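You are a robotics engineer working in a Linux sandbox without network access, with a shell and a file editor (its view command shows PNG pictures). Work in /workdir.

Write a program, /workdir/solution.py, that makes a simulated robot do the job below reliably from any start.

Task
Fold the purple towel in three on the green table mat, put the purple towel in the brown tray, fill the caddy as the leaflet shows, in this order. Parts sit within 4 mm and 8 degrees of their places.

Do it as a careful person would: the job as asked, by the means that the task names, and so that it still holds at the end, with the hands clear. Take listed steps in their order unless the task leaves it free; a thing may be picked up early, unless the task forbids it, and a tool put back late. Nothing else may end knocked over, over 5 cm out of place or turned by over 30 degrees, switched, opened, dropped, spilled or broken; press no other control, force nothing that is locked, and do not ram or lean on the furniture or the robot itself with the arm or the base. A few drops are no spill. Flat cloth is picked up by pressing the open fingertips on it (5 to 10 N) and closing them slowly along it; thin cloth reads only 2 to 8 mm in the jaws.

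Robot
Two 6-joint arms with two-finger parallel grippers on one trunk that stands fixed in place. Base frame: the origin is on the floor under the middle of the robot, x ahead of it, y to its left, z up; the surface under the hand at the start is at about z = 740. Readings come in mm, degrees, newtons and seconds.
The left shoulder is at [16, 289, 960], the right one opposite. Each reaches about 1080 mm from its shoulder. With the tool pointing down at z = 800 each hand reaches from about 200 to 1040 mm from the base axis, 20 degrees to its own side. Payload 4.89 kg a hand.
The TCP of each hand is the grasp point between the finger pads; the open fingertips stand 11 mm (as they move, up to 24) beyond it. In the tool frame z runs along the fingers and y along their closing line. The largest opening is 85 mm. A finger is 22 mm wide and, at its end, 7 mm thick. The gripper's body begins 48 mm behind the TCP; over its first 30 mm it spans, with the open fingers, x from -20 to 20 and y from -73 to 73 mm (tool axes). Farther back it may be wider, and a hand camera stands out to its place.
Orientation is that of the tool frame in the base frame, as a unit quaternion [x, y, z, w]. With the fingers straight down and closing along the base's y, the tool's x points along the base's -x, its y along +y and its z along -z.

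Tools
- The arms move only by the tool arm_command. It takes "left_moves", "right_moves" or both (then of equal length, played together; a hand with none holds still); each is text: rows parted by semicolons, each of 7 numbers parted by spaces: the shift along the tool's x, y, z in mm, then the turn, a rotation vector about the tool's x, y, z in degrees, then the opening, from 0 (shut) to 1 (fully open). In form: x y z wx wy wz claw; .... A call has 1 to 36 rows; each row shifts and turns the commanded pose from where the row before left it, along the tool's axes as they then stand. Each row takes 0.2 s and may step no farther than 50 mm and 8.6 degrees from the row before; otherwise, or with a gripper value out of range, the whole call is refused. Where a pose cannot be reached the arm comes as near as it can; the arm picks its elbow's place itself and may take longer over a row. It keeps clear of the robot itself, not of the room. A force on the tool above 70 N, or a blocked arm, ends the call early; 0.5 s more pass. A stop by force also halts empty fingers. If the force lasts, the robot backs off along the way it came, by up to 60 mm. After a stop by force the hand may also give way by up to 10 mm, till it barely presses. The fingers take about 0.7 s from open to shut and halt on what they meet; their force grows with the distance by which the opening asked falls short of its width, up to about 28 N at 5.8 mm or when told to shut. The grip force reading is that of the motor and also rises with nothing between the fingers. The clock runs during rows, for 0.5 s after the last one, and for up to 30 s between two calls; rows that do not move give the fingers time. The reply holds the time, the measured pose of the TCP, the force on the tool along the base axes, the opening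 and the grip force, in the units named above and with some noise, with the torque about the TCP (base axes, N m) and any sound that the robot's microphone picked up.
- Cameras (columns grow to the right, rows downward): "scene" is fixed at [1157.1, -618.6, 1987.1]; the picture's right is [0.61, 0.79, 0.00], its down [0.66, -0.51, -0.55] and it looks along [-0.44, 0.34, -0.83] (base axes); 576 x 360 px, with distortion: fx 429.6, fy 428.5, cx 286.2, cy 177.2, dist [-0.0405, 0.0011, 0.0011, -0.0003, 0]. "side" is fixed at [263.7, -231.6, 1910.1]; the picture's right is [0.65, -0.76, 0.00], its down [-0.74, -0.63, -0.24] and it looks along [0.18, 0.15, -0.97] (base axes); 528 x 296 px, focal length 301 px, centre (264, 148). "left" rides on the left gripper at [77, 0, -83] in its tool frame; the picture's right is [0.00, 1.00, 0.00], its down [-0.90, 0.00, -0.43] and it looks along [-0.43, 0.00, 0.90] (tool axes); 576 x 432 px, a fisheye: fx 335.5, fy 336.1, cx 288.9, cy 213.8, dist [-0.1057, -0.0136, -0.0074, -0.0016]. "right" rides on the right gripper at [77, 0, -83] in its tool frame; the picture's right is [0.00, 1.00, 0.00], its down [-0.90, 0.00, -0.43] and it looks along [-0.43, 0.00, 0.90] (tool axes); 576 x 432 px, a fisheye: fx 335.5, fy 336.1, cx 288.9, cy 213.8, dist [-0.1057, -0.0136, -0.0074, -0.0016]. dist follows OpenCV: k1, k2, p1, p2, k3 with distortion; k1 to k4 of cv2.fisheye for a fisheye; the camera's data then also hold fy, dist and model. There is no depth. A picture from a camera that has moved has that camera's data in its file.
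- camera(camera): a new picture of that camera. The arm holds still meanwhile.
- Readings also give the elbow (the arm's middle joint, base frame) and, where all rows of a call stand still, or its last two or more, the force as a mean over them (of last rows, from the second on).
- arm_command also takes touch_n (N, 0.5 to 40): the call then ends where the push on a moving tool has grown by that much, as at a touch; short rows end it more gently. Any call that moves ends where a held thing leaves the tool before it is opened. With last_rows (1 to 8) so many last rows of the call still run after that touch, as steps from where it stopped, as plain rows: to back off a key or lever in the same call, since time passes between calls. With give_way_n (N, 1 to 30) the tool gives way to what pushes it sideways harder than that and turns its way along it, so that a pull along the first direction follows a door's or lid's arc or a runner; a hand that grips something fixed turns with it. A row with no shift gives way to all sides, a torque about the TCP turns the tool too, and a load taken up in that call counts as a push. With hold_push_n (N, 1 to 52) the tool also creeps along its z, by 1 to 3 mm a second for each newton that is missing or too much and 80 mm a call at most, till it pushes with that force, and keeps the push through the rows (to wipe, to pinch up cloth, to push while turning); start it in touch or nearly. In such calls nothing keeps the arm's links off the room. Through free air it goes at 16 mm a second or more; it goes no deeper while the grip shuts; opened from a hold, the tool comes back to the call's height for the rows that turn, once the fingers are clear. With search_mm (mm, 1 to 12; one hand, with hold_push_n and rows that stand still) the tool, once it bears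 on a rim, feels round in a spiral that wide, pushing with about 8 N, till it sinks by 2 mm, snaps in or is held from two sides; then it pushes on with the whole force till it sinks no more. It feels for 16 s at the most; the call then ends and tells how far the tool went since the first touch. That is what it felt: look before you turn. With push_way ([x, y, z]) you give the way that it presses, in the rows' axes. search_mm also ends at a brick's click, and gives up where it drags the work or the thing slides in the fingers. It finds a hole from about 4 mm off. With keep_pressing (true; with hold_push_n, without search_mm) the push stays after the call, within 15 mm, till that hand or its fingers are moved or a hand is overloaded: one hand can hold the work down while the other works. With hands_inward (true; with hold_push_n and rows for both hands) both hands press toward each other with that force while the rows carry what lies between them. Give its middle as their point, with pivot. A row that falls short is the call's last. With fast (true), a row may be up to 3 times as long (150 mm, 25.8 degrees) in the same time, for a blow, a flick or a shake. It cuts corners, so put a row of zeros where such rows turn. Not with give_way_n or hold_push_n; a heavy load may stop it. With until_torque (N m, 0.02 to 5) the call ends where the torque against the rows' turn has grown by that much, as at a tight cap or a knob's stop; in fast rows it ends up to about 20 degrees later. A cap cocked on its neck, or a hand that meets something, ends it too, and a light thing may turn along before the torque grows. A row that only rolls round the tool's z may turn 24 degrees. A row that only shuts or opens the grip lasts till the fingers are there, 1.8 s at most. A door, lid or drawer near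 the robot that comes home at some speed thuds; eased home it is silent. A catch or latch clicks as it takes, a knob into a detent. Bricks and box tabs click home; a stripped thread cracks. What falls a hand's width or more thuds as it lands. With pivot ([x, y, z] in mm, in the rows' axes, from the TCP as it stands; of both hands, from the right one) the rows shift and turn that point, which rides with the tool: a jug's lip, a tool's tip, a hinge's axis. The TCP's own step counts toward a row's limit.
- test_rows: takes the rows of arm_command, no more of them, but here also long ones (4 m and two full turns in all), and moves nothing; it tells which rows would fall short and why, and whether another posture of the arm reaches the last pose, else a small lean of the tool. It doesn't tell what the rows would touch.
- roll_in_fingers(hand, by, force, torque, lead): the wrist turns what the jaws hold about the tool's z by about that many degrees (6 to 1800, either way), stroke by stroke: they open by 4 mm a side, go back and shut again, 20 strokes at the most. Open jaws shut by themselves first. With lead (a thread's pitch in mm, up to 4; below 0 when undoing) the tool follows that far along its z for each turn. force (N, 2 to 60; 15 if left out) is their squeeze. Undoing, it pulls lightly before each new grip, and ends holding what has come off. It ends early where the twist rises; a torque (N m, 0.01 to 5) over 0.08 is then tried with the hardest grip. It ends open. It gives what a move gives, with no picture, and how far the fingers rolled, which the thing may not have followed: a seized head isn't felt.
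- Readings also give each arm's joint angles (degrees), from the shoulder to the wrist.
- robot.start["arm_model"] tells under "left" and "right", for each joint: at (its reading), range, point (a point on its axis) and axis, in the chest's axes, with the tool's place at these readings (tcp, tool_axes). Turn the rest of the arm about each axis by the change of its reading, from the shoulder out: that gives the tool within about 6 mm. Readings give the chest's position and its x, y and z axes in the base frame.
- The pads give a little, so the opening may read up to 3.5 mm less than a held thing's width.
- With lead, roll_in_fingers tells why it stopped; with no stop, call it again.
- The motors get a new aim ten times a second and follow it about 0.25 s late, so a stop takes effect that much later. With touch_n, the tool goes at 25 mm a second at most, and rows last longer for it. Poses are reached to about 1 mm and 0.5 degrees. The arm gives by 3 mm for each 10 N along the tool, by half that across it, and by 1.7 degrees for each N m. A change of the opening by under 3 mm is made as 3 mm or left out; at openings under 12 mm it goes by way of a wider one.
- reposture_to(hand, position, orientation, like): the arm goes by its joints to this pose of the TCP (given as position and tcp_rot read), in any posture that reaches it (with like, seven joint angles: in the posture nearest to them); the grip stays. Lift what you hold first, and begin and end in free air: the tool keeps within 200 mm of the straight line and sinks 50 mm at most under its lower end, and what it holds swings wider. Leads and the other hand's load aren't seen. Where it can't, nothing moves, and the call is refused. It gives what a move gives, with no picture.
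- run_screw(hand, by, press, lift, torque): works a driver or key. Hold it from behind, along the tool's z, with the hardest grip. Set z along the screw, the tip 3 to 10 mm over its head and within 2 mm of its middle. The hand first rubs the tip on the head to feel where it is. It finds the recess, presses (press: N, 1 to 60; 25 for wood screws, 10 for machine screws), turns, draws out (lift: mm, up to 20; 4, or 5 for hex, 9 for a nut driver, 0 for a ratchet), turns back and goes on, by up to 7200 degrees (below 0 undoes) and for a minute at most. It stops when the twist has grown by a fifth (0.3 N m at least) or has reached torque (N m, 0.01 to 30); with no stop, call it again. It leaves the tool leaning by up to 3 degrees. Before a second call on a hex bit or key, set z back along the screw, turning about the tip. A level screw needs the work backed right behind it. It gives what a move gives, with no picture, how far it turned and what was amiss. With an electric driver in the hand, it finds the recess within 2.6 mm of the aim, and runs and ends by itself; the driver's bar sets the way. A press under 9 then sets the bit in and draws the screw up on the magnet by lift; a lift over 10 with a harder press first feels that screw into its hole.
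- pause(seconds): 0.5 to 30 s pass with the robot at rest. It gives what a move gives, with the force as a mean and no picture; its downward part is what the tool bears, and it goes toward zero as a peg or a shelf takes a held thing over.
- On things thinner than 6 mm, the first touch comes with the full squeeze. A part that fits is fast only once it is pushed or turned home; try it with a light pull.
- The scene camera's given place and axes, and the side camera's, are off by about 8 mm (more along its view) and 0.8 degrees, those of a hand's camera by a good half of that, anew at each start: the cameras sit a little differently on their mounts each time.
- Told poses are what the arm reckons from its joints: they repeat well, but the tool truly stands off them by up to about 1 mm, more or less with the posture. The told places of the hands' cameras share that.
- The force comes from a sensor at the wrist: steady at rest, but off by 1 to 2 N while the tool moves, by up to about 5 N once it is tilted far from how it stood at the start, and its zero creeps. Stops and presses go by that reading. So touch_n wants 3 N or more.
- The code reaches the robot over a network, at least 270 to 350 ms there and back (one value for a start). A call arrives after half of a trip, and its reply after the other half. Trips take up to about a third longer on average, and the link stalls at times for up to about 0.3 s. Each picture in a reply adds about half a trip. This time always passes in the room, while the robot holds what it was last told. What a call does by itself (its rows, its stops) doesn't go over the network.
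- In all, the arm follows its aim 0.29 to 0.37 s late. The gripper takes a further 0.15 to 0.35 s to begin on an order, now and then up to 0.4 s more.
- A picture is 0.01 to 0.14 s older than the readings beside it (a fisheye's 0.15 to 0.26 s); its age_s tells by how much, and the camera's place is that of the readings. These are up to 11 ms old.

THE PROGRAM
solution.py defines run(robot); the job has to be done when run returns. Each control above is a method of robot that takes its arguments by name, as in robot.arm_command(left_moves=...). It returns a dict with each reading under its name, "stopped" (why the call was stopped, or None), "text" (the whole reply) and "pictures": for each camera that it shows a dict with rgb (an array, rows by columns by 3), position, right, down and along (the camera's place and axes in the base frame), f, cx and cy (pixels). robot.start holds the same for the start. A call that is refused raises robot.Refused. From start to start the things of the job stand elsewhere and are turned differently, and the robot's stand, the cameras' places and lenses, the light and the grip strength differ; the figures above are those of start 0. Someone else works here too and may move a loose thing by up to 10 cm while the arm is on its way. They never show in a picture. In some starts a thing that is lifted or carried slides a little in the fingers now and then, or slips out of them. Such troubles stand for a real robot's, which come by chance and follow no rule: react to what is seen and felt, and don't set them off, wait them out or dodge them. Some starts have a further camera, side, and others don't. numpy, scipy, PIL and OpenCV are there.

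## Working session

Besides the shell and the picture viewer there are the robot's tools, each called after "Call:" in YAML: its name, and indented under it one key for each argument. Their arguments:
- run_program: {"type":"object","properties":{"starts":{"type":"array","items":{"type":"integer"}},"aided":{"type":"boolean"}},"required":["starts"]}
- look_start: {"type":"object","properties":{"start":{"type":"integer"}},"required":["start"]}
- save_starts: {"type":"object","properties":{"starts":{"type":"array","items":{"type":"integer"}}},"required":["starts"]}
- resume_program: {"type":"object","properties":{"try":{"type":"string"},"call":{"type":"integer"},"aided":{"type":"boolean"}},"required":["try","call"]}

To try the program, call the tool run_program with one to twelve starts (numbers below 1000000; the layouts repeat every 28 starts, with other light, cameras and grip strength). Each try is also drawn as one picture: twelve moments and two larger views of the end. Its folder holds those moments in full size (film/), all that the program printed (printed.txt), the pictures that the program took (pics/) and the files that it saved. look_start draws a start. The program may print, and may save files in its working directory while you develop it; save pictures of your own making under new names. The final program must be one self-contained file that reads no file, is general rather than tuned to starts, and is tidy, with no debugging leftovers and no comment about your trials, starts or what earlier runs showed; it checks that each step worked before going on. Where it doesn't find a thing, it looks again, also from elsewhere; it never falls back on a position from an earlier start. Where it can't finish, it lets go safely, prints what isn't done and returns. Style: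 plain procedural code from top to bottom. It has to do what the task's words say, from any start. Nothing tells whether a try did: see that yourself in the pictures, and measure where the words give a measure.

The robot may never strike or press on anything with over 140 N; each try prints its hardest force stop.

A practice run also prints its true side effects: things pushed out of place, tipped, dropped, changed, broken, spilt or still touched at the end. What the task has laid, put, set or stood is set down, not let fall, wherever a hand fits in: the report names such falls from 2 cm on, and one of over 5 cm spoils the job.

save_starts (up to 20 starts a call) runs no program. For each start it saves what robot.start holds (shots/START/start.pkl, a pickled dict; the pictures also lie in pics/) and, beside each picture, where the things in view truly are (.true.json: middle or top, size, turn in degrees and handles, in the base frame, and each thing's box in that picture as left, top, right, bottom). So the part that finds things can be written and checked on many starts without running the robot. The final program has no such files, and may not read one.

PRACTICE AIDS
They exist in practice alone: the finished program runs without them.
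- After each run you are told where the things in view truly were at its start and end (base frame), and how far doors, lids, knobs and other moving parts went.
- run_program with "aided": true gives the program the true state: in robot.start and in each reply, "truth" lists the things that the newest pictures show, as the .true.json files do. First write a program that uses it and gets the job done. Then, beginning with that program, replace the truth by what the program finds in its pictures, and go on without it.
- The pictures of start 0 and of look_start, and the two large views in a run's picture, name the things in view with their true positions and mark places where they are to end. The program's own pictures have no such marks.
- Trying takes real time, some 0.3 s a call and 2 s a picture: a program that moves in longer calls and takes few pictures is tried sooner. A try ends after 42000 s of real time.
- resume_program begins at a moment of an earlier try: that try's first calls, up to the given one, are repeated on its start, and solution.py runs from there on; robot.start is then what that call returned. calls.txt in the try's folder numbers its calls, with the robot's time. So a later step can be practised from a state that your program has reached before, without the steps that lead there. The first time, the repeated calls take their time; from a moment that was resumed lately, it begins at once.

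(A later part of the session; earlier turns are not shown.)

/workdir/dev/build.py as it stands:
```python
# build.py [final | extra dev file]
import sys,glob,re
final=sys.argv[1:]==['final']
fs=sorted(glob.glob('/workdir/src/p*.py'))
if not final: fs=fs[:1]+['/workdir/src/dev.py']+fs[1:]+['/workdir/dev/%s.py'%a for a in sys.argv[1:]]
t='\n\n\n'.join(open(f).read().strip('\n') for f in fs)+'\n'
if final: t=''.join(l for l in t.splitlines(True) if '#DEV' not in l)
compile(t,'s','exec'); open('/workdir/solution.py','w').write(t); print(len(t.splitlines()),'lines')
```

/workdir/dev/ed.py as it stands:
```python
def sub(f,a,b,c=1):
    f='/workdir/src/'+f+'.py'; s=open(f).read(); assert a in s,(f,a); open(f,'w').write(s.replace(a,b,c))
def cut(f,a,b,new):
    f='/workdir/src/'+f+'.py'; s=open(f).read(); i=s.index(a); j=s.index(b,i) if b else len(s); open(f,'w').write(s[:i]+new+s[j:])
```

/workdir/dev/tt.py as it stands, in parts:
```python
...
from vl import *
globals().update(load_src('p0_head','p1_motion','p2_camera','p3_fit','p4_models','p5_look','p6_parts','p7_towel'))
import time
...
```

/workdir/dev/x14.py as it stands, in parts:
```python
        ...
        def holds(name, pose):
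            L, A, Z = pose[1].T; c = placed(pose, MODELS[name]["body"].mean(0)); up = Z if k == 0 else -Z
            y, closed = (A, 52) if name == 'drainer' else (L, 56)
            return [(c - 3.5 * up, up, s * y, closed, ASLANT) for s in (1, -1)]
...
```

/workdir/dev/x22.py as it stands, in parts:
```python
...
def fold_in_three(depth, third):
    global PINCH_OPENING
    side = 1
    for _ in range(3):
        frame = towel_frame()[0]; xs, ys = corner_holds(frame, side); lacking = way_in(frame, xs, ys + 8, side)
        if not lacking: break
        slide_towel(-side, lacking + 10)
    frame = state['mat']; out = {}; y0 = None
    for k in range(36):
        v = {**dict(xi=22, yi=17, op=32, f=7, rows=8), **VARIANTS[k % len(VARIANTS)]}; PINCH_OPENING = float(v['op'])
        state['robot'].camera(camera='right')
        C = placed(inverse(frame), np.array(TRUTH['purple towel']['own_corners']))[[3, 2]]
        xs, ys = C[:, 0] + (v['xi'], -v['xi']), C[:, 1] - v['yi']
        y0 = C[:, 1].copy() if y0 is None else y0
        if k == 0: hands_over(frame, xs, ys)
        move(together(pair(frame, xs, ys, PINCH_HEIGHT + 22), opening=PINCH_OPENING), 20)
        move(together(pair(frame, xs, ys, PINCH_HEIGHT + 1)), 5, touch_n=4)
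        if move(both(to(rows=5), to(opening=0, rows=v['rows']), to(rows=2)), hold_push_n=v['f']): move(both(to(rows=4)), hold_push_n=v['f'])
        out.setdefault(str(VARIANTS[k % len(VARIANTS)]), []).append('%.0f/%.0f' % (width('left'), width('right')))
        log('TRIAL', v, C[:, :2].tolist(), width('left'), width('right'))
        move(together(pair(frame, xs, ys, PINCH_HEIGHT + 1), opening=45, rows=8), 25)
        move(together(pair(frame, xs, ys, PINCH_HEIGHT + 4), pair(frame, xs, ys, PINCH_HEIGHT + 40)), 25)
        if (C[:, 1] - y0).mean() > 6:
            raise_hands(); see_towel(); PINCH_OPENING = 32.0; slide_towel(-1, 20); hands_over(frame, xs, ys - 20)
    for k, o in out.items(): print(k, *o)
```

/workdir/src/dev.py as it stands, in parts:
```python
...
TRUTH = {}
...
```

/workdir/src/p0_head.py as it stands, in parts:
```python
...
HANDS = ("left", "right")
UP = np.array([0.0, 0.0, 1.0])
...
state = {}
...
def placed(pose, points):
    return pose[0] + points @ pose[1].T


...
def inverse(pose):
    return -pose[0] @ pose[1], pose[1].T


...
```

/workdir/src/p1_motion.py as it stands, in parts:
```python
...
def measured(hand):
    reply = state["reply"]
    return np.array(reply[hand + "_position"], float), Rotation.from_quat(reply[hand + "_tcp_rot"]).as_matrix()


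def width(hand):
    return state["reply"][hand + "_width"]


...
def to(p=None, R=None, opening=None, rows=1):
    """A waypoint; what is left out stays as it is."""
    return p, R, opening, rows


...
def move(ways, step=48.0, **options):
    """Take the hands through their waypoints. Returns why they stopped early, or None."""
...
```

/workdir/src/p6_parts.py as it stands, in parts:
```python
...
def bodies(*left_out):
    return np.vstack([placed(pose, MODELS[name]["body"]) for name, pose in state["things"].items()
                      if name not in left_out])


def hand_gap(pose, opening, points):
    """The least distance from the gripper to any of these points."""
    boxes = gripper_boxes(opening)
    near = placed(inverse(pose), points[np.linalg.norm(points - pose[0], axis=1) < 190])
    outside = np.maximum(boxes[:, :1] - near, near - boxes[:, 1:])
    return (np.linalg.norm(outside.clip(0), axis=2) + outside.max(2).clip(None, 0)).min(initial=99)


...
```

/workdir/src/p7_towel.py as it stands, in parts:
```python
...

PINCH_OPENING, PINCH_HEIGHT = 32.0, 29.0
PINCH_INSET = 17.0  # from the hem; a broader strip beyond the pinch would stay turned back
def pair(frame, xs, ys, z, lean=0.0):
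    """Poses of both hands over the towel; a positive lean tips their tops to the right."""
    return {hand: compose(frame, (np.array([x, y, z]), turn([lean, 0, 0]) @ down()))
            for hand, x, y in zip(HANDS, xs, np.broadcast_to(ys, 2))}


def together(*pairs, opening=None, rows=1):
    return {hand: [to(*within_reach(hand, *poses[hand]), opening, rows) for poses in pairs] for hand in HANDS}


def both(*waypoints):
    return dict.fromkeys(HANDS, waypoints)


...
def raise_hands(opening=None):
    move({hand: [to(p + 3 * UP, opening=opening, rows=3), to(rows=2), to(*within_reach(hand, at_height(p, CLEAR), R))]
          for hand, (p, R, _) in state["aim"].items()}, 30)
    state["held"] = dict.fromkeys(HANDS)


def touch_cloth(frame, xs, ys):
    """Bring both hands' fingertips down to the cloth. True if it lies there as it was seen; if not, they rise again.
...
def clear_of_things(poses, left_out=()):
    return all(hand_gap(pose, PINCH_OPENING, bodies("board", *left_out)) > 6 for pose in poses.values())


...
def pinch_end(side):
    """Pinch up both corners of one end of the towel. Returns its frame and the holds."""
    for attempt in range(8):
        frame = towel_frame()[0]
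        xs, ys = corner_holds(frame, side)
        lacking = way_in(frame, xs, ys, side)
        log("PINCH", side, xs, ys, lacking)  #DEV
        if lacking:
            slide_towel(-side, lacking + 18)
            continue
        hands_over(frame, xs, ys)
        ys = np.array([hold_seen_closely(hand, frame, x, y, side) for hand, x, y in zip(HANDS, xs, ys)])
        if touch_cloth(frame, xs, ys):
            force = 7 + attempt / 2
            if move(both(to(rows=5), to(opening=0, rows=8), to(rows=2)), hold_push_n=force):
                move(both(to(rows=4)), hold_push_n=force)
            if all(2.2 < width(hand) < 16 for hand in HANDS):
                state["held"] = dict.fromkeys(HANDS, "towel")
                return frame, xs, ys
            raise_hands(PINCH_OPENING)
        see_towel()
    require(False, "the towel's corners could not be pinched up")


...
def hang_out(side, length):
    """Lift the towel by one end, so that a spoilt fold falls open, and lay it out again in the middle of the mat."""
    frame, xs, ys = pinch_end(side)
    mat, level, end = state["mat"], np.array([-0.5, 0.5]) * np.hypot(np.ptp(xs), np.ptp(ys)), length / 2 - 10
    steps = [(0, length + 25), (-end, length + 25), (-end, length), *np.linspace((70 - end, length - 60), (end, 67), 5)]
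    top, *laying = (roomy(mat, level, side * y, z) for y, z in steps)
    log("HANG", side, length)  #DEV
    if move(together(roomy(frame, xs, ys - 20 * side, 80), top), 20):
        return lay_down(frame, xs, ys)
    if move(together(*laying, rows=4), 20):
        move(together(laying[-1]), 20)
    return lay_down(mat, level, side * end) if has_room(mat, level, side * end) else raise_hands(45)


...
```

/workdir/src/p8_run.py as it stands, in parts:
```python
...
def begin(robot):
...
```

Call:
run_program:
  starts: [4143,16,27]
  aided: true

```text
start 4143: the program ran to its end; ended at 1484 s after 562 calls; force stops 0; side effects: none; picture: runs/083_start4143/film.png
truly, at the start (base frame, mm): purple towel middle [405.0, -109.0, 743.0], its own corners [[249.0, -333.0, 744.0], [547.0, -336.0, 743.0], [555.0, 106.0, 745.0], [257.0, 109.0, 743.0]], 100% lying open; green table mat top [405.0, -110.0, 740.0], turned -90.0 degrees; tray top [401.0, -477.0, 745.0], turned -89.0 degrees; white soap caddy middle [490.0, 191.0, 759.0], turned -141.0 degrees; slatted drainer middle [256.0, 280.0, 756.0], turned -122.0 degrees; pink soap middle [341.0, 240.0, 757.0], turned 100.0 degrees; small orange bottle middle [329.0, 89.0, 781.0], turned 148.0 degrees; small green bottle middle [361.0, 162.0, 784.0], turned -72.0 degrees; small blue bottle middle [350.0, 297.0, 784.0], turned -90.0 degrees; leaflet middle [761.0, 71.0, 873.0], turned -72.0 degrees; green linen box middle [547.0, 424.0, 775.0], turned -88.0 degrees; caddy board middle [390.0, 235.0, 744.0], turned -90.0 degrees
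truly, at the end (base frame, mm): purple towel middle [409.0, -96.0, 743.0], its own corners [[249.0, -314.0, 744.0], [548.0, -323.0, 743.0], [556.0, 108.0, 743.0], [266.0, 116.0, 747.0]], 100% lying open; green table mat top [405.0, -110.0, 740.0], turned -90.0 degrees; tray top [401.0, -477.0, 745.0], turned -89.0 degrees; white soap caddy middle [490.0, 191.0, 759.0], turned -141.0 degrees; slatted drainer middle [256.0, 280.0, 756.0], turned -122.0 degrees; pink soap middle [341.0, 240.0, 757.0], turned 100.0 degrees; small orange bottle middle [429.0, 287.0, 784.0], turned 148.0 degrees; small green bottle middle [361.0, 162.0, 784.0], turned -72.0 degrees; small blue bottle middle [350.0, 297.0, 784.0], turned -90.0 degrees; caddy board middle [390.0, 235.0, 744.0], turned -90.0 degrees; leaflet middle [761.0, 71.0, 873.0], turned -72.0 degrees; green linen box middle [547.0, 424.0, 775.0], turned -88.0 degrees
{} 4/4 4/4 4/3 4/4
{'xi': 14} 4/4 4/4 4/3 4/4
{'op': 40, 'yi': 21} 6/5 6/5 4/4 4/7
{'op': 40} 4/4 4/6 6/6 4/4
{'f': 4.5} 4/4 4/4 4/4 4/4
{'rows': 3} 4/4 4/4 4/4 4/5
{'yi': 21} 4/3 4/4 4/6 4/3
{'xi': 30} 5/3 4/4 4/4 4/4
{'yi': 13} 4/4 4/4 4/4 4/4

start 16: the program ran to its end; ended at 1478 s after 553 calls; force stops 0; side effects: none; picture: runs/083_start16/film.png
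truly, at the start (base frame, mm): purple towel middle [555.0, -109.0, 743.0], its own corners [[399.0, -333.0, 744.0], [697.0, -336.0, 743.0], [705.0, 106.0, 745.0], [407.0, 109.0, 742.0]], 100% lying open; green table mat top [555.0, -110.0, 740.0], turned -90.0 degrees; tray top [540.0, -508.0, 745.0], turned -94.0 degrees; white soap caddy middle [647.0, 152.0, 759.0], turned -85.0 degrees; slatted drainer middle [405.0, 286.0, 756.0], turned 102.0 degrees; pink soap middle [422.0, 180.0, 757.0], turned 0.0 degrees; small orange bottle middle [540.0, 152.0, 784.0], turned -107.0 degrees; small green bottle middle [413.0, 98.0, 781.0], turned 20.0 degrees; small blue bottle middle [604.0, 263.0, 784.0], turned -64.0 degrees; green linen box middle [634.0, 424.0, 775.0], turned -87.0 degrees; caddy board middle [540.0, 235.0, 744.0], turned -90.0 degrees; brown tray middle [540.0, -508.0, 754.0], turned -94.0 degrees; leaflet middle [912.0, 57.0, 873.0], turned -90.0 degrees
truly, at the end (base frame, mm): purple towel middle [543.0, -149.0, 743.0], its own corners [[423.0, -380.0, 757.0], [715.0, -351.0, 743.0], [656.0, 84.0, 743.0], [371.0, 40.0, 745.0]], 100% lying open; green table mat top [555.0, -110.0, 740.0], turned -90.0 degrees; tray top [540.0, -508.0, 745.0], turned -94.0 degrees; white soap caddy middle [647.0, 171.0, 759.0], turned -85.0 degrees; slatted drainer middle [405.0, 286.0, 756.0], turned 102.0 degrees; pink soap middle [422.0, 181.0, 757.0], turned 0.0 degrees; small orange bottle middle [540.0, 153.0, 784.0], turned -107.0 degrees; small green bottle middle [514.0, 222.0, 784.0], turned 20.0 degrees; small blue bottle middle [604.0, 264.0, 784.0], turned -64.0 degrees; caddy board middle [540.0, 236.0, 744.0], turned -90.0 degrees; leaflet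 middle [912.0, 57.0, 873.0], turned -90.0 degrees; green linen box middle [634.0, 424.0, 775.0], turned -87.0 degrees
{} 4/4 4/4 4/4 4/4
{'xi': 14} 4/4 4/4 4/4 4/4
{'op': 40, 'yi': 21} 6/4 7/6 6/6 6/6
{'op': 40} 4/4 6/4 6/4 6/4
{'f': 4.5} 4/4 4/4 4/4 4/4
{'rows': 3} 4/4 4/4 4/4 4/4
{'yi': 21} 4/4 4/4 4/4 4/4
{'xi': 30} 4/4 3/5 7/4 3/5
{'yi': 13} 4/4 4/0 4/0 4/1

start 27: the program ran to its end; ended at 1451 s after 550 calls; force stops 0; side effects: none; picture: runs/083_start27/film.png
truly, at the start (base frame, mm): purple towel middle [405.0, -109.0, 743.0], its own corners [[249.0, -333.0, 744.0], [547.0, -336.0, 743.0], [555.0, 106.0, 745.0], [257.0, 109.0, 743.0]], 100% lying open; green table mat top [405.0, -110.0, 740.0], turned -90.0 degrees; tray top [401.0, -477.0, 745.0], turned -89.0 degrees; white soap caddy middle [490.0, 191.0, 759.0], turned -141.0 degrees; slatted drainer middle [256.0, 280.0, 756.0], turned -122.0 degrees; pink soap middle [341.0, 240.0, 757.0], turned 100.0 degrees; small orange bottle middle [329.0, 89.0, 781.0], turned 148.0 degrees; small green bottle middle [361.0, 162.0, 784.0], turned -72.0 degrees; small blue bottle middle [350.0, 297.0, 784.0], turned -90.0 degrees; leaflet middle [761.0, 71.0, 873.0], turned -72.0 degrees; green linen box middle [547.0, 424.0, 775.0], turned -88.0 degrees; caddy board middle [390.0, 235.0, 744.0], turned -90.0 degrees; brown tray middle [401.0, -477.0, 754.0], turned -89.0 degrees; teal t-shirt middle [740.0, -613.0, 770.0], its own corners (two of the hem, then the upper outer ends) [[686.0, -629.0, 741.0], [698.0, -567.0, 741.0], [722.0, -517.0, 741.0], [785.0, -631.0, 741.0]], the middle of its top edge [728.0, -562.0, 773.0], 21% lying open
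truly, at the end (base frame, mm): purple towel middle [406.0, -96.0, 743.0], its own corners [[263.0, -326.0, 744.0], [561.0, -311.0, 743.0], [541.0, 118.0, 743.0], [249.0, 108.0, 745.0]], 100% lying open; green table mat top [405.0, -110.0, 740.0], turned -90.0 degrees; tray top [401.0, -477.0, 745.0], turned -89.0 degrees; white soap caddy middle [481.0, 210.0, 759.0], turned -143.0 degrees; slatted drainer middle [256.0, 280.0, 756.0], turned -122.0 degrees; pink soap middle [341.0, 241.0, 757.0], turned 100.0 degrees; small orange bottle middle [428.0, 287.0, 784.0], turned 162.0 degrees; small green bottle middle [361.0, 163.0, 784.0], turned -72.0 degrees; small blue bottle middle [350.0, 298.0, 784.0], turned -90.0 degrees; caddy board middle [390.0, 236.0, 744.0], turned -90.0 degrees; leaflet middle [761.0, 71.0, 873.0], turned -72.0 degrees; green linen box middle [547.0, 424.0, 775.0], turned -88.0 degrees
{} 5/4 4/4 5/4 4/4
{'xi': 14} 5/4 5/4 4/4 4/4
{'op': 40, 'yi': 21} 6/4 4/4 6/6 4/4
{'op': 40} 5/4 5/4 4/4 4/4
{'f': 4.5} 4/4 5/4 4/4 4/4
{'rows': 3} 4/4 4/4 4/4 5/4
{'yi': 21} 4/3 5/3 4/3 8/4
{'xi': 30} 4/4 4/4 4/4 0/0
{'yi': 13} 4/4 4/4 4/4 5/4
```

```bash
cd /workdir && cat > dev/x23.py <<'E'
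def run(robot):
    global PINCH_OPENING, PINCH_INSET
    s = robot.start
    s['pictures'] = {h: robot.camera(camera=h)['pictures'][h] for h in HANDS}
    begin(robot)
    frame = (np.array([405., -110, 740]), np.eye(3)); out = []
    P = placed(inverse(frame), np.array([measured(h)[0] for h in HANDS])); xs = P[:, 0]
    robot.camera(camera='right')
    C = placed(inverse(frame), np.array(TRUTH['purple towel']['own_corners']))[[3, 2]]
    d = C - P; print('insets', d.round(1).tolist())
    for name, op, dy, dx in SEQ:
        robot.camera(camera='right')
        C = placed(inverse(frame), np.array(TRUTH['purple towel']['own_corners']))[[3, 2]]
        xs, ys = (C - d)[:, 0] + (-dx, dx), (C - d)[:, 1] - dy
        move(together(pair(frame, xs, ys, PINCH_HEIGHT + 22)), 20)
        move(both(to(opening=op, rows=4)))
        move(together(pair(frame, xs, ys, PINCH_HEIGHT + 1)), 5, touch_n=4)
        if move(both(to(rows=5), to(opening=0, rows=8), to(rows=2)), hold_push_n=7): move(both(to(rows=4)), hold_push_n=7)
        out.append('%s:%.0f/%.0f' % (name, width('left'), width('right')))
        move({hand: [to(p + 3 * UP + (0, -4, 0), opening=op, rows=3), to(rows=2), to(p + 30 * UP)] for hand, (p, R, _) in state["aim"].items()}, 30)
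    print(*out)
B, V1, V2, V3 = ('B', 32, 0, 0), ('op40', 40, 0, 0), ('op40+3', 40, 3, 0), ('x16', 32, 0, 6)
SEQ = [V1, B, B, V2, B, B, V3, B, B, V1]
E
python3 dev/build.py x23
```

```text
1747 lines
```

Call:
resume_program:
  try: "077_start4143"
  call: 57
  aided: true

```text
start 4143: the program ran to its end; ended at 318 s after 78 calls; force stops 0; side effects: none; picture: runs/084_start4143/film.png
truly, at the start (base frame, mm): purple towel middle [405.0, -109.0, 743.0], its own corners [[249.0, -333.0, 744.0], [547.0, -336.0, 743.0], [555.0, 106.0, 745.0], [257.0, 109.0, 743.0]], 100% lying open; green table mat top [405.0, -110.0, 740.0], turned -90.0 degrees; tray top [401.0, -477.0, 745.0], turned -89.0 degrees; white soap caddy middle [490.0, 191.0, 759.0], turned -141.0 degrees; slatted drainer middle [256.0, 280.0, 756.0], turned -122.0 degrees; pink soap middle [341.0, 240.0, 757.0], turned 100.0 degrees; small orange bottle middle [329.0, 89.0, 781.0], turned 148.0 degrees; small green bottle middle [361.0, 162.0, 784.0], turned -72.0 degrees; small blue bottle middle [350.0, 297.0, 784.0], turned -90.0 degrees; leaflet middle [761.0, 71.0, 873.0], turned -72.0 degrees; green linen box middle [547.0, 424.0, 775.0], turned -88.0 degrees; caddy board middle [390.0, 235.0, 744.0], turned -90.0 degrees
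truly, at the end (base frame, mm): purple towel middle [407.0, -66.0, 743.0], its own corners [[248.0, -285.0, 744.0], [547.0, -287.0, 743.0], [561.0, 133.0, 743.0], [271.0, 144.0, 744.0]], 99% lying open; green table mat top [405.0, -110.0, 740.0], turned -90.0 degrees; tray top [401.0, -477.0, 745.0], turned -89.0 degrees; white soap caddy middle [490.0, 192.0, 759.0], turned -142.0 degrees; slatted drainer middle [258.0, 286.0, 756.0], turned -123.0 degrees; pink soap middle [342.0, 244.0, 757.0], turned 99.0 degrees; small orange bottle middle [432.0, 289.0, 784.0], turned 146.0 degrees; small green bottle middle [361.0, 166.0, 784.0], turned -73.0 degrees; small blue bottle middle [353.0, 301.0, 784.0], turned -91.0 degrees; caddy board middle [391.0, 238.0, 744.0], turned -91.0 degrees; leaflet middle [761.0, 71.0, 873.0], turned -72.0 degrees; green linen box middle [547.0, 424.0, 775.0], turned -88.0 degrees
insets [[-15.3, 17.6, -26.7], [25.7, 19.2, -25.5]]
op40:4/4 B:4/3 B:4/3 op40+3:6/6 B:4/3 B:4/3 x16:4/3 B:4/4 B:3/4 op40:1/4
```

```bash
cd /workdir && python3 - <<'E'
import sys; sys.path.insert(0,'dev')
from ed import *
sub('p7_towel','PINCH_OPENING, PINCH_HEIGHT = 32.0, 29.0','PINCH_OPENING, PINCH_HEIGHT = 40.0, 29.0')
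sub('p7_towel','''    return all(hand_gap(pose, PINCH_OPENING, bodies("board", *left_out)) > 6 for pose in poses.values())
''','''    return all(hand_gap(pose, PINCH_OPENING, bodies("board", *left_out)) > 5
               and hand_gap(pose, PINCH_OPENING, bodies(*left_out)) > 1.5 for pose in poses.values())
''')
sub('p7_towel','''    """Pinch up both corners of one end of the towel. Returns its frame and the holds."""
    for attempt in range(8):
''','''    """Pinch up both corners of one end; after a miss, harder and at another depth. Returns the frame and the holds."""
    misses = 0
    for _ in range(10):
''')
sub('p7_towel','''        if touch_cloth(frame, xs, ys):
            force = 7 + attempt / 2
''','''        ys -= side * 3 * (misses % 3)
        if touch_cloth(frame, xs, ys):
            force = 7 + misses / 3
''')
sub('p7_towel','''                return frame, xs, ys
            raise_hands(PINCH_OPENING)
''','''                return frame, xs, ys
            misses += 1
            raise_hands(PINCH_OPENING)
''')
sub('p7_towel','opening=45, rows=8), 25)','opening=PINCH_OPENING + 10, rows=8), 25)')
sub('p7_towel','else raise_hands(45)','else raise_hands(PINCH_OPENING)')
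E
python3 dev/build.py x20; cat dev/flaps.py | head -30
```

```text
1732 lines
# flaps.py rundirs: after each un-slipped arc, how far the carried corners lie from the fold, and the loss of length
import sys,re,numpy as np
for d in sys.argv[1:]:
    L=open(d+'/log.txt').read().split('\n'); out=[]
    for i,l in enumerate(L):
        if l.startswith('VARIANT'): out.append('\n'+l[8:])
        if l.startswith('PINCH 1'): out.append('p')
        if 'left the' in l or 'left it' in l: out.append('SLIPPED')
        if l.startswith('ARC'):
            j=next((k for k in range(i,len(L)) if L[k].startswith('TOWEL true') and L[k-1].startswith('TOWEL seen')),None)
            if j is None or any('SLIP' in x or 'left the' in x for x in L[i:j]): continue
            side=int(l.split()[1]); m=re.findall(r'(\[\[.*?\]\])',L[j]); o=np.array(eval(m[0])); h=np.array(eval(m[1]))
            w=re.findall(r' w ([0-9.]+)',L[i-1]); v=[x for x in L[:j] if x.startswith('   view')][-1].split()[1]
            if side==1:
                hs=h[np.argsort(h[:,1])[2:]]; hs=hs[np.argsort(hs[:,0])]
                base=hs[:,1]-o[:2,1]; flap=hs[:,1]-o[[3,2],1]
                out.append('v%s lean%s w%s flap %s loss %s'%(v,l.split()[2],'/'.join(w),flap,442-base-flap))
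            else:
                hs=h[np.argsort(h[:,1])[:2]]; hs=hs[np.argsort(hs[:,0])]; hl=h[np.argsort(h[:,1])[2:]]; hl=hl[np.argsort(hl[:,0])]
                out.append('2nd v%s lean%s top %s wide %s inner %s'%(v,l.split()[2],o[:2,1]-hs[:,1],hl[:,1]-hs[:,1],hl[:,1]-o[[3,2],1]))
    print(d.split('/')[-1],' '.join(out))
```

Call:
run_program:
  starts: [4143,4056,4201,16,4317,4346]
  aided: true

```text
start 4143: the program ran to its end; ended at 162 s after 71 calls; force stops 0; side effects: none; picture: runs/085_start4143/film.png
truly, at the start (base frame, mm): purple towel middle [405.0, -109.0, 743.0], its own corners [[249.0, -333.0, 744.0], [547.0, -336.0, 743.0], [555.0, 106.0, 745.0], [257.0, 109.0, 743.0]], 100% lying open; green table mat top [405.0, -110.0, 740.0], turned -90.0 degrees; tray top [401.0, -477.0, 745.0], turned -89.0 degrees; white soap caddy middle [490.0, 191.0, 759.0], turned -141.0 degrees; slatted drainer middle [256.0, 280.0, 756.0], turned -122.0 degrees; pink soap middle [341.0, 240.0, 757.0], turned 100.0 degrees; small orange bottle middle [329.0, 89.0, 781.0], turned 148.0 degrees; small green bottle middle [361.0, 162.0, 784.0], turned -72.0 degrees; small blue bottle middle [350.0, 297.0, 784.0], turned -90.0 degrees; leaflet middle [761.0, 71.0, 873.0], turned -72.0 degrees; green linen box middle [547.0, 424.0, 775.0], turned -88.0 degrees; caddy board middle [390.0, 235.0, 744.0], turned -90.0 degrees
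truly, at the end (base frame, mm): purple towel middle [403.0, -90.0, 750.0], its own corners [[258.0, -9.0, 762.0], [547.0, -22.0, 764.0], [546.0, -154.0, 756.0], [251.0, -136.0, 763.0]], 34% lying open; green table mat top [405.0, -110.0, 740.0], turned -90.0 degrees; tray top [401.0, -477.0, 745.0], turned -89.0 degrees; white soap caddy middle [490.0, 191.0, 759.0], turned -141.0 degrees; slatted drainer middle [256.0, 280.0, 756.0], turned -122.0 degrees; pink soap middle [341.0, 240.0, 757.0], turned 100.0 degrees; small orange bottle middle [429.0, 287.0, 784.0], turned 145.0 degrees; small green bottle middle [361.0, 162.0, 784.0], turned -72.0 degrees; small blue bottle middle [350.0, 297.0, 784.0], turned -90.0 degrees; green linen box middle [547.0, 424.0, 775.0], turned -88.0 degrees; caddy board middle [390.0, 235.0, 744.0], turned -90.0 degrees

start 4056: the program ran to its end; ended at 411 s after 174 calls; force stops 0; side effects: none; picture: runs/085_start4056/film.png
truly, at the start (base frame, mm): purple towel middle [555.0, -109.0, 743.0], its own corners [[399.0, -333.0, 744.0], [697.0, -336.0, 743.0], [705.0, 106.0, 745.0], [407.0, 109.0, 743.0]], 100% lying open; green table mat top [555.0, -110.0, 740.0], turned -90.0 degrees; tray top [555.0, -534.0, 745.0], turned -90.0 degrees; white soap caddy middle [676.0, 139.0, 759.0], turned 95.0 degrees; slatted drainer middle [444.0, 261.0, 756.0], turned -47.0 degrees; pink soap middle [559.0, 150.0, 757.0], turned -58.0 degrees; small orange bottle middle [545.0, 83.0, 781.0], turned 148.0 degrees; small green bottle middle [417.0, 76.0, 781.0], turned -10.0 degrees; small blue bottle middle [525.0, 337.0, 776.0], turned 104.0 degrees; green linen box middle [678.0, 402.0, 775.0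], turned -95.0 degrees; caddy board middle [587.0, 211.0, 744.0], turned -90.0 degrees; brown tray middle [555.0, -534.0, 754.0], turned -90.0 degrees; leaflet middle [919.0, -10.0, 873.0], turned -93.0 degrees
truly, at the end (base frame, mm): purple towel middle [552.0, -184.0, 751.0], its own corners [[398.0, -102.0, 752.0], [690.0, -105.0, 751.0], [695.0, -237.0, 765.0], [405.0, -230.0, 763.0]], 35% lying open; green table mat top [555.0, -110.0, 740.0], turned -90.0 degrees; tray top [555.0, -535.0, 745.0], turned -90.0 degrees; white soap caddy middle [676.0, 139.0, 759.0], turned 95.0 degrees; slatted drainer middle [444.0, 261.0, 756.0], turned -47.0 degrees; pink soap middle [549.0, 171.0, 757.0], turned -120.0 degrees; small orange bottle middle [470.0, 158.0, 784.0], turned 163.0 degrees; small green bottle middle [561.0, 251.0, 784.0], turned -9.0 degrees; small blue bottle middle [525.0, 337.0, 776.0], turned 104.0 degrees; green linen box middle [678.0, 402.0, 775.0], turned -95.0 degrees; caddy board middle [587.0, 211.0, 744.0], turned -90.0 degrees

start 4201: the program ran to its end; ended at 254 s after 108 calls; force stops 0; side effects: none; picture: runs/085_start4201/film.png
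truly, at the start (base frame, mm): purple towel middle [605.0, -259.0, 743.0], its own corners [[449.0, -482.0, 746.0], [747.0, -486.0, 743.0], [755.0, -44.0, 745.0], [457.0, -41.0, 743.0]], 100% lying open; green table mat top [605.0, -260.0, 740.0], turned -90.0 degrees; tray top [612.0, -629.0, 745.0], turned -99.0 degrees; white soap caddy middle [697.0, 3.0, 759.0], turned -57.0 degrees; slatted drainer middle [459.0, 175.0, 756.0], turned 110.0 degrees; pink soap middle [519.0, 27.0, 757.0], turned 114.0 degrees; small orange bottle middle [527.0, -54.0, 781.0], turned -73.0 degrees; small green bottle middle [580.0, 4.0, 784.0], turned -53.0 degrees; small blue bottle middle [605.0, 146.0, 784.0], turned 93.0 degrees; caddy board middle [601.0, 91.0, 744.0], turned -89.0 degrees; green linen box middle [760.0, 270.0, 775.0], turned -90.0 degrees; brown tray middle [612.0, -629.0, 754.0], turned -99.0 degrees
truly, at the end (base frame, mm): purple towel middle [607.0, -161.0, 751.0], its own corners [[465.0, -71.0, 761.0], [755.0, -91.0, 762.0], [742.0, -222.0, 764.0], [449.0, -201.0, 765.0]], 35% lying open; green table mat top [605.0, -260.0, 740.0], turned -90.0 degrees; tray top [612.0, -629.0, 745.0], turned -99.0 degrees; white soap caddy middle [697.0, 3.0, 759.0], turned -57.0 degrees; slatted drainer middle [459.0, 175.0, 756.0], turned 110.0 degrees; pink soap middle [519.0, 27.0, 757.0], turned 114.0 degrees; small orange bottle middle [575.0, 78.0, 784.0], turned -89.0 degrees; small green bottle middle [580.0, 4.0, 784.0], turned -53.0 degrees; small blue bottle middle [605.0, 146.0, 784.0], turned 93.0 degrees; leaflet middle [963.0, -228.0, 873.0], turned -83.0 degrees; green linen box middle [760.0, 270.0, 775.0], turned -90.0 degrees

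start 16: the program ran to its end; ended at 226 s after 93 calls; force stops 0; side effects: none; picture: runs/085_start16/film.png
truly, at the start (base frame, mm): purple towel middle [555.0, -109.0, 743.0], its own corners [[399.0, -333.0, 744.0], [697.0, -336.0, 743.0], [705.0, 106.0, 745.0], [407.0, 109.0, 742.0]], 100% lying open; green table mat top [555.0, -110.0, 740.0], turned -90.0 degrees; tray top [540.0, -508.0, 745.0], turned -94.0 degrees; white soap caddy middle [647.0, 152.0, 759.0], turned -85.0 degrees; slatted drainer middle [405.0, 286.0, 756.0], turned 102.0 degrees; pink soap middle [422.0, 180.0, 757.0], turned 0.0 degrees; small orange bottle middle [540.0, 152.0, 784.0], turned -107.0 degrees; small green bottle middle [413.0, 98.0, 781.0], turned 20.0 degrees; small blue bottle middle [604.0, 263.0, 784.0], turned -64.0 degrees; green linen box middle [634.0, 424.0, 775.0], turned -87.0 degrees; caddy board middle [540.0, 235.0, 744.0], turned -90.0 degrees; brown tray middle [540.0, -508.0, 754.0], turned -94.0 degrees; leaflet middle [912.0, 57.0, 873.0], turned -90.0 degrees
truly, at the end (base frame, mm): purple towel middle [554.0, -121.0, 751.0], its own corners [[404.0, -42.0, 756.0], [696.0, -40.0, 763.0], [698.0, -174.0, 762.0], [406.0, -168.0, 764.0]], 35% lying open; green table mat top [555.0, -110.0, 740.0], turned -90.0 degrees; tray top [540.0, -508.0, 745.0], turned -94.0 degrees; white soap caddy middle [647.0, 152.0, 759.0], turned -85.0 degrees; slatted drainer middle [405.0, 286.0, 756.0], turned 102.0 degrees; pink soap middle [422.0, 180.0, 757.0], turned 0.0 degrees; small orange bottle middle [540.0, 152.0, 784.0], turned -107.0 degrees; small green bottle middle [514.0, 222.0, 784.0], turned 20.0 degrees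; small blue bottle middle [604.0, 263.0, 784.0], turned -64.0 degrees; green linen box middle [634.0, 424.0, 775.0], turned -87.0 degrees; caddy board middle [540.0, 235.0, 744.0], turned -90.0 degrees

start 4317: the program ran to its end; ended at 234 s after 100 calls; force stops 0; side effects: none; picture: runs/085_start4317/film.png
truly, at the start (base frame, mm): purple towel middle [405.0, -209.0, 743.0], its own corners [[249.0, -433.0, 744.0], [547.0, -436.0, 743.0], [555.0, 6.0, 745.0], [257.0, 9.0, 743.0]], 100% lying open; green table mat top [405.0, -210.0, 740.0], turned -90.0 degrees; tray top [396.0, -591.0, 745.0], turned -82.0 degrees; white soap caddy middle [511.0, 142.0, 759.0], turned -90.0 degrees; slatted drainer middle [268.0, 227.0, 753.0], turned 175.0 degrees; pink soap middle [316.0, 119.0, 757.0], turned -14.0 degrees; small orange bottle middle [419.0, 33.0, 776.0], turned 156.0 degrees; small green bottle middle [338.0, 39.0, 776.0], turned 112.0 degrees; small blue bottle middle [342.0, 222.0, 784.0], turned 63.0 degrees; leaflet middle [745.0, -185.0, 873.0], turned -105.0 degrees; caddy board middle [419.0, 142.0, 744.0], turned -90.0 degrees; teal t-shirt middle [740.0, -713.0, 770.0], its own corners (two of the hem, then the upper outer ends) [[686.0, -729.0, 741.0], [698.0, -667.0, 741.0], [722.0, -617.0, 741.0], [785.0, -731.0, 741.0]], the middle of its top edge [728.0, -662.0, 773.0], 21% lying open; green linen box middle [560.0, 320.0, 775.0], turned -90.0 degrees; brown tray middle [396.0, -591.0, 754.0], turned -82.0 degrees
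truly, at the end (base frame, mm): purple towel middle [404.0, -133.0, 751.0], its own corners [[257.0, -45.0, 761.0], [550.0, -59.0, 752.0], [543.0, -193.0, 765.0], [250.0, -180.0, 762.0]], 35% lying open; green table mat top [405.0, -210.0, 740.0], turned -90.0 degrees; tray top [396.0, -591.0, 745.0], turned -82.0 degrees; white soap caddy middle [511.0, 142.0, 759.0], turned -90.0 degrees; slatted drainer middle [268.0, 227.0, 753.0], turned 175.0 degrees; pink soap middle [316.0, 119.0, 757.0], turned -14.0 degrees; small orange bottle middle [392.0, 168.0, 784.0], turned 157.0 degrees; small green bottle middle [392.0, 77.0, 784.0], turned 111.0 degrees; small blue bottle middle [342.0, 222.0, 784.0], turned 63.0 degrees; green linen box middle [560.0, 320.0, 775.0], turned -90.0 degrees; leaflet middle [745.0, -185.0, 873.0], turned -105.0 degrees; caddy board middle [419.0, 142.0, 744.0], turned -90.0 degrees

start 4346: the program ran to its end; ended at 231 s after 100 calls; force stops 0; side effects: none; picture: runs/085_start4346/film.png
truly, at the start (base frame, mm): purple towel middle [605.0, -209.0, 743.0], its own corners [[449.0, -433.0, 744.0], [747.0, -436.0, 743.0], [755.0, 6.0, 745.0], [457.0, 9.0, 743.0]], 100% lying open; green table mat top [605.0, -210.0, 740.0], turned -90.0 degrees; tray top [603.0, -614.0, 745.0], turned -103.0 degrees; white soap caddy middle [715.0, 124.0, 759.0], turned 169.0 degrees; slatted drainer middle [529.0, 228.0, 756.0], turned -74.0 degrees; pink soap middle [511.0, 109.0, 757.0], turned 172.0 degrees; small orange bottle middle [596.0, 89.0, 784.0], turned -74.0 degrees; small green bottle middle [632.0, -19.0, 781.0], turned -116.0 degrees; small blue bottle middle [445.0, 50.0, 776.0], turned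 -146.0 degrees; caddy board middle [638.0, 142.0, 744.0], turned -91.0 degrees; green linen box middle [732.0, 324.0, 775.0], turned -88.0 degrees; brown tray middle [603.0, -614.0, 754.0], turned -103.0 degrees
truly, at the end (base frame, mm): purple towel middle [604.0, -141.0, 751.0], its own corners [[465.0, -45.0, 763.0], [753.0, -80.0, 765.0], [741.0, -213.0, 760.0], [449.0, -181.0, 761.0]], 35% lying open; green table mat top [605.0, -210.0, 740.0], turned -90.0 degrees; tray top [603.0, -614.0, 745.0], turned -103.0 degrees; white soap caddy middle [715.0, 124.0, 759.0], turned 169.0 degrees; slatted drainer middle [529.0, 228.0, 756.0], turned -74.0 degrees; pink soap middle [511.0, 109.0, 757.0], turned 172.0 degrees; small orange bottle middle [596.0, 89.0, 784.0], turned -74.0 degrees; small green bottle middle [599.0, 154.0, 784.0], turned -147.0 degrees; small blue bottle middle [612.0, 206.0, 784.0], turned -87.0 degrees; green linen box middle [732.0, 324.0, 775.0], turned -88.0 degrees; leaflet middle [977.0, -140.0, 873.0], turned -88.0 degrees
```

```bash
cd /workdir; python3 dev/flaps.py runs/085_* ; echo; python3 dev/flaps.py runs/076_* runs/069_*; for r in runs/085_*; do echo $r $(grep -E "^(PINCH|SLIDE|HANG|ARC|SQUARE)" $r/log.txt | cut -c1-8,30-60 | tr '\n' ';'); done; python3 - <<'E'
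import glob,os,cv2,numpy as np
ims=[]
for r in sorted(glob.glob('/workdir/runs/085_*')):
    f=sorted(glob.glob(r+'/pics/*_right.png'),key=lambda f:int(os.path.basename(f).split('_')[0]))[-1]; ims.append(cv2.resize(cv2.imread(f)[10:330,190:460],None,fx=1.4,fy=1.4))
cv2.imwrite('/tmp/m.png',np.vstack([np.hstack(ims[:3]),np.hstack(ims[3:])]))
E
```

```text
085_start16 p p SLIPPED v19 lean30 w5.3/5.9 flap [126 134] loss [18  9] 2nd v25 lean-30 top [149 146] wide [149 146] inner [126 134]
085_start4056 p p p v29 lean30 w6.3/6.3 flap [132 134] loss [12  9] 2nd v51 lean-30 top [148 143] wide [148 143] inner [128 132]
085_start4143 p v17 lean30 w4.0/4.0 flap [130 137] loss [14 11] 2nd v21 lean-30 top [144 139] wide [144 142] inner [127 135]
085_start4201 p p v19 lean10 w4.3/4.3 flap [127 136] loss [52 14] 2nd v27 lean-30 top [145 146] wide [145 146] inner [130 131]
085_start4317 p v21 lean20 w6.0/6.8 flap [129 136] loss [13 10] 2nd v27 lean-30 top [147 147] wide [147 147] inner [135 134]
085_start4346 p v21 lean30 w6.4/4.1 flap [128 136] loss [15  7] 2nd v27 lean-30 top [148 143] wide [148 139] inner [136 129]

076_start1314 p p v23 lean25 w4.3/4.0 flap [127 134] loss [27  9] 2nd v29 lean-30 top [145 146] wide [145 141] inner [126 126]
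076_start2074 p p v19 lean30 w4.1/4.1 flap [128 136] loss [14 40] p 2nd v27 lean-30 top [154 151] wide [154 149] inner [130 123] SLIPPED
076_start3123 p v17 lean30 w4.4/3.9 flap [119 133] loss [25 10] 2nd v21 lean-30 top [153 147] wide [153 147] inner [130 134]
076_start3268 p p p v21 lean30 w4.0/4.0 flap [117 135] loss [38  8] 2nd v27 lean-30 top [152 142] wide [152 142] inner [128 128]
069_start1175 p v17 lean30 w4.1/4.1 flap [126 134] loss [17  9] 2nd v21 lean-30 top [151 150] wide [151 140] inner [127 122]
069_start1347 p p v23 lean20 w4.3/4.0 flap [129 136] loss [36  6] 2nd v31 lean-30 top [147 141] wide [147 144] inner [127 134] SLIPPED
069_start1438 p v21 lean30 w5.6/4.4 flap [116 135] loss [27  8] 2nd v25 lean-30 top [150 145] wide [150 142] inner [117 131]
069_start500004 p v29 lean30 w4.4/4.4 flap [122 137] loss [29  8] 2nd v35 lean-30 top [149 144] wide [149 137] inner [123 126]
069_start500019 p v29 lean30 w4.0/4.4 flap [123 135] loss [43 26] 2nd v35 lean-30 top [147 145] wide [147 140] inner [123 122] SLIPPED SLIPPED
069_start500022 
069_start500031 
069_start500075 p v29 lean30 w3.8/3.8 flap [128 134] loss [34 28] 2nd v35 lean-30 top [145 145] wide [145 138] inner [123 124]
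runs/085_start16 PINCH 1 8 189.7] 35;SLIDE -1;PINCH 1 201.8] 0;ARC 1 30;SQUARE? 302.8] 0.94;PINCH -13.1 -129.4] 10;SLIDE 1 ;PINCH -12.2 -132.5] 0;ARC -1 -;SQUARE? 156.6] 0.93;
runs/085_start4056 PINCH 1 2 169.3] 30;SLIDE -1;PINCH 1 96.] 20;SLIDE -1;PINCH 1 4 201.3] 0;ARC 1 30;SQUARE? 9.4] 0.95;PINCH -11.5 -130.6] 0;PINCH -1 -132.] 0;PINCH -1 -132.] 0;ARC -1 -;SQUARE? 52.] 0.96;
runs/085_start4143 PINCH 1 9 202.5] 0;ARC 1 30;SQUARE? 300.4] 0.94;PINCH -12.1 -126. ] 0;ARC -1 -;SQUARE? 150.2] 0.93;
runs/085_start4201 PINCH 1 195.] 35;SLIDE -1;PINCH 1 6 196.1] 0;ARC 1 10;SQUARE? 296. ] 0.91;PINCH -12.3 -130. ] 90;SLIDE 1 ;PINCH -11.1 -129.4] 10;SLIDE 1 ;PINCH -11.2 -131.4] 0;ARC -1 -;SQUARE? 153.2] 0.93;
runs/085_start4317 PINCH 1 5 201.5] 0;ARC 1 20;SQUARE? 301.4] 0.94;PINCH -12.5 -127.4] 45;SLIDE 1 ;PINCH -1 -133.] 0;ARC -1 -;SQUARE? 3.2] 0.93;
runs/085_start4346 PINCH 1 9 202.5] 0;ARC 1 30;SQUARE? 302.9] 0.94;PINCH -13.4 -128.8] 20;SLIDE 1 ;PINCH -13. -130.1] 0;ARC -1 -;SQUARE? 155.7] 0.91;
```

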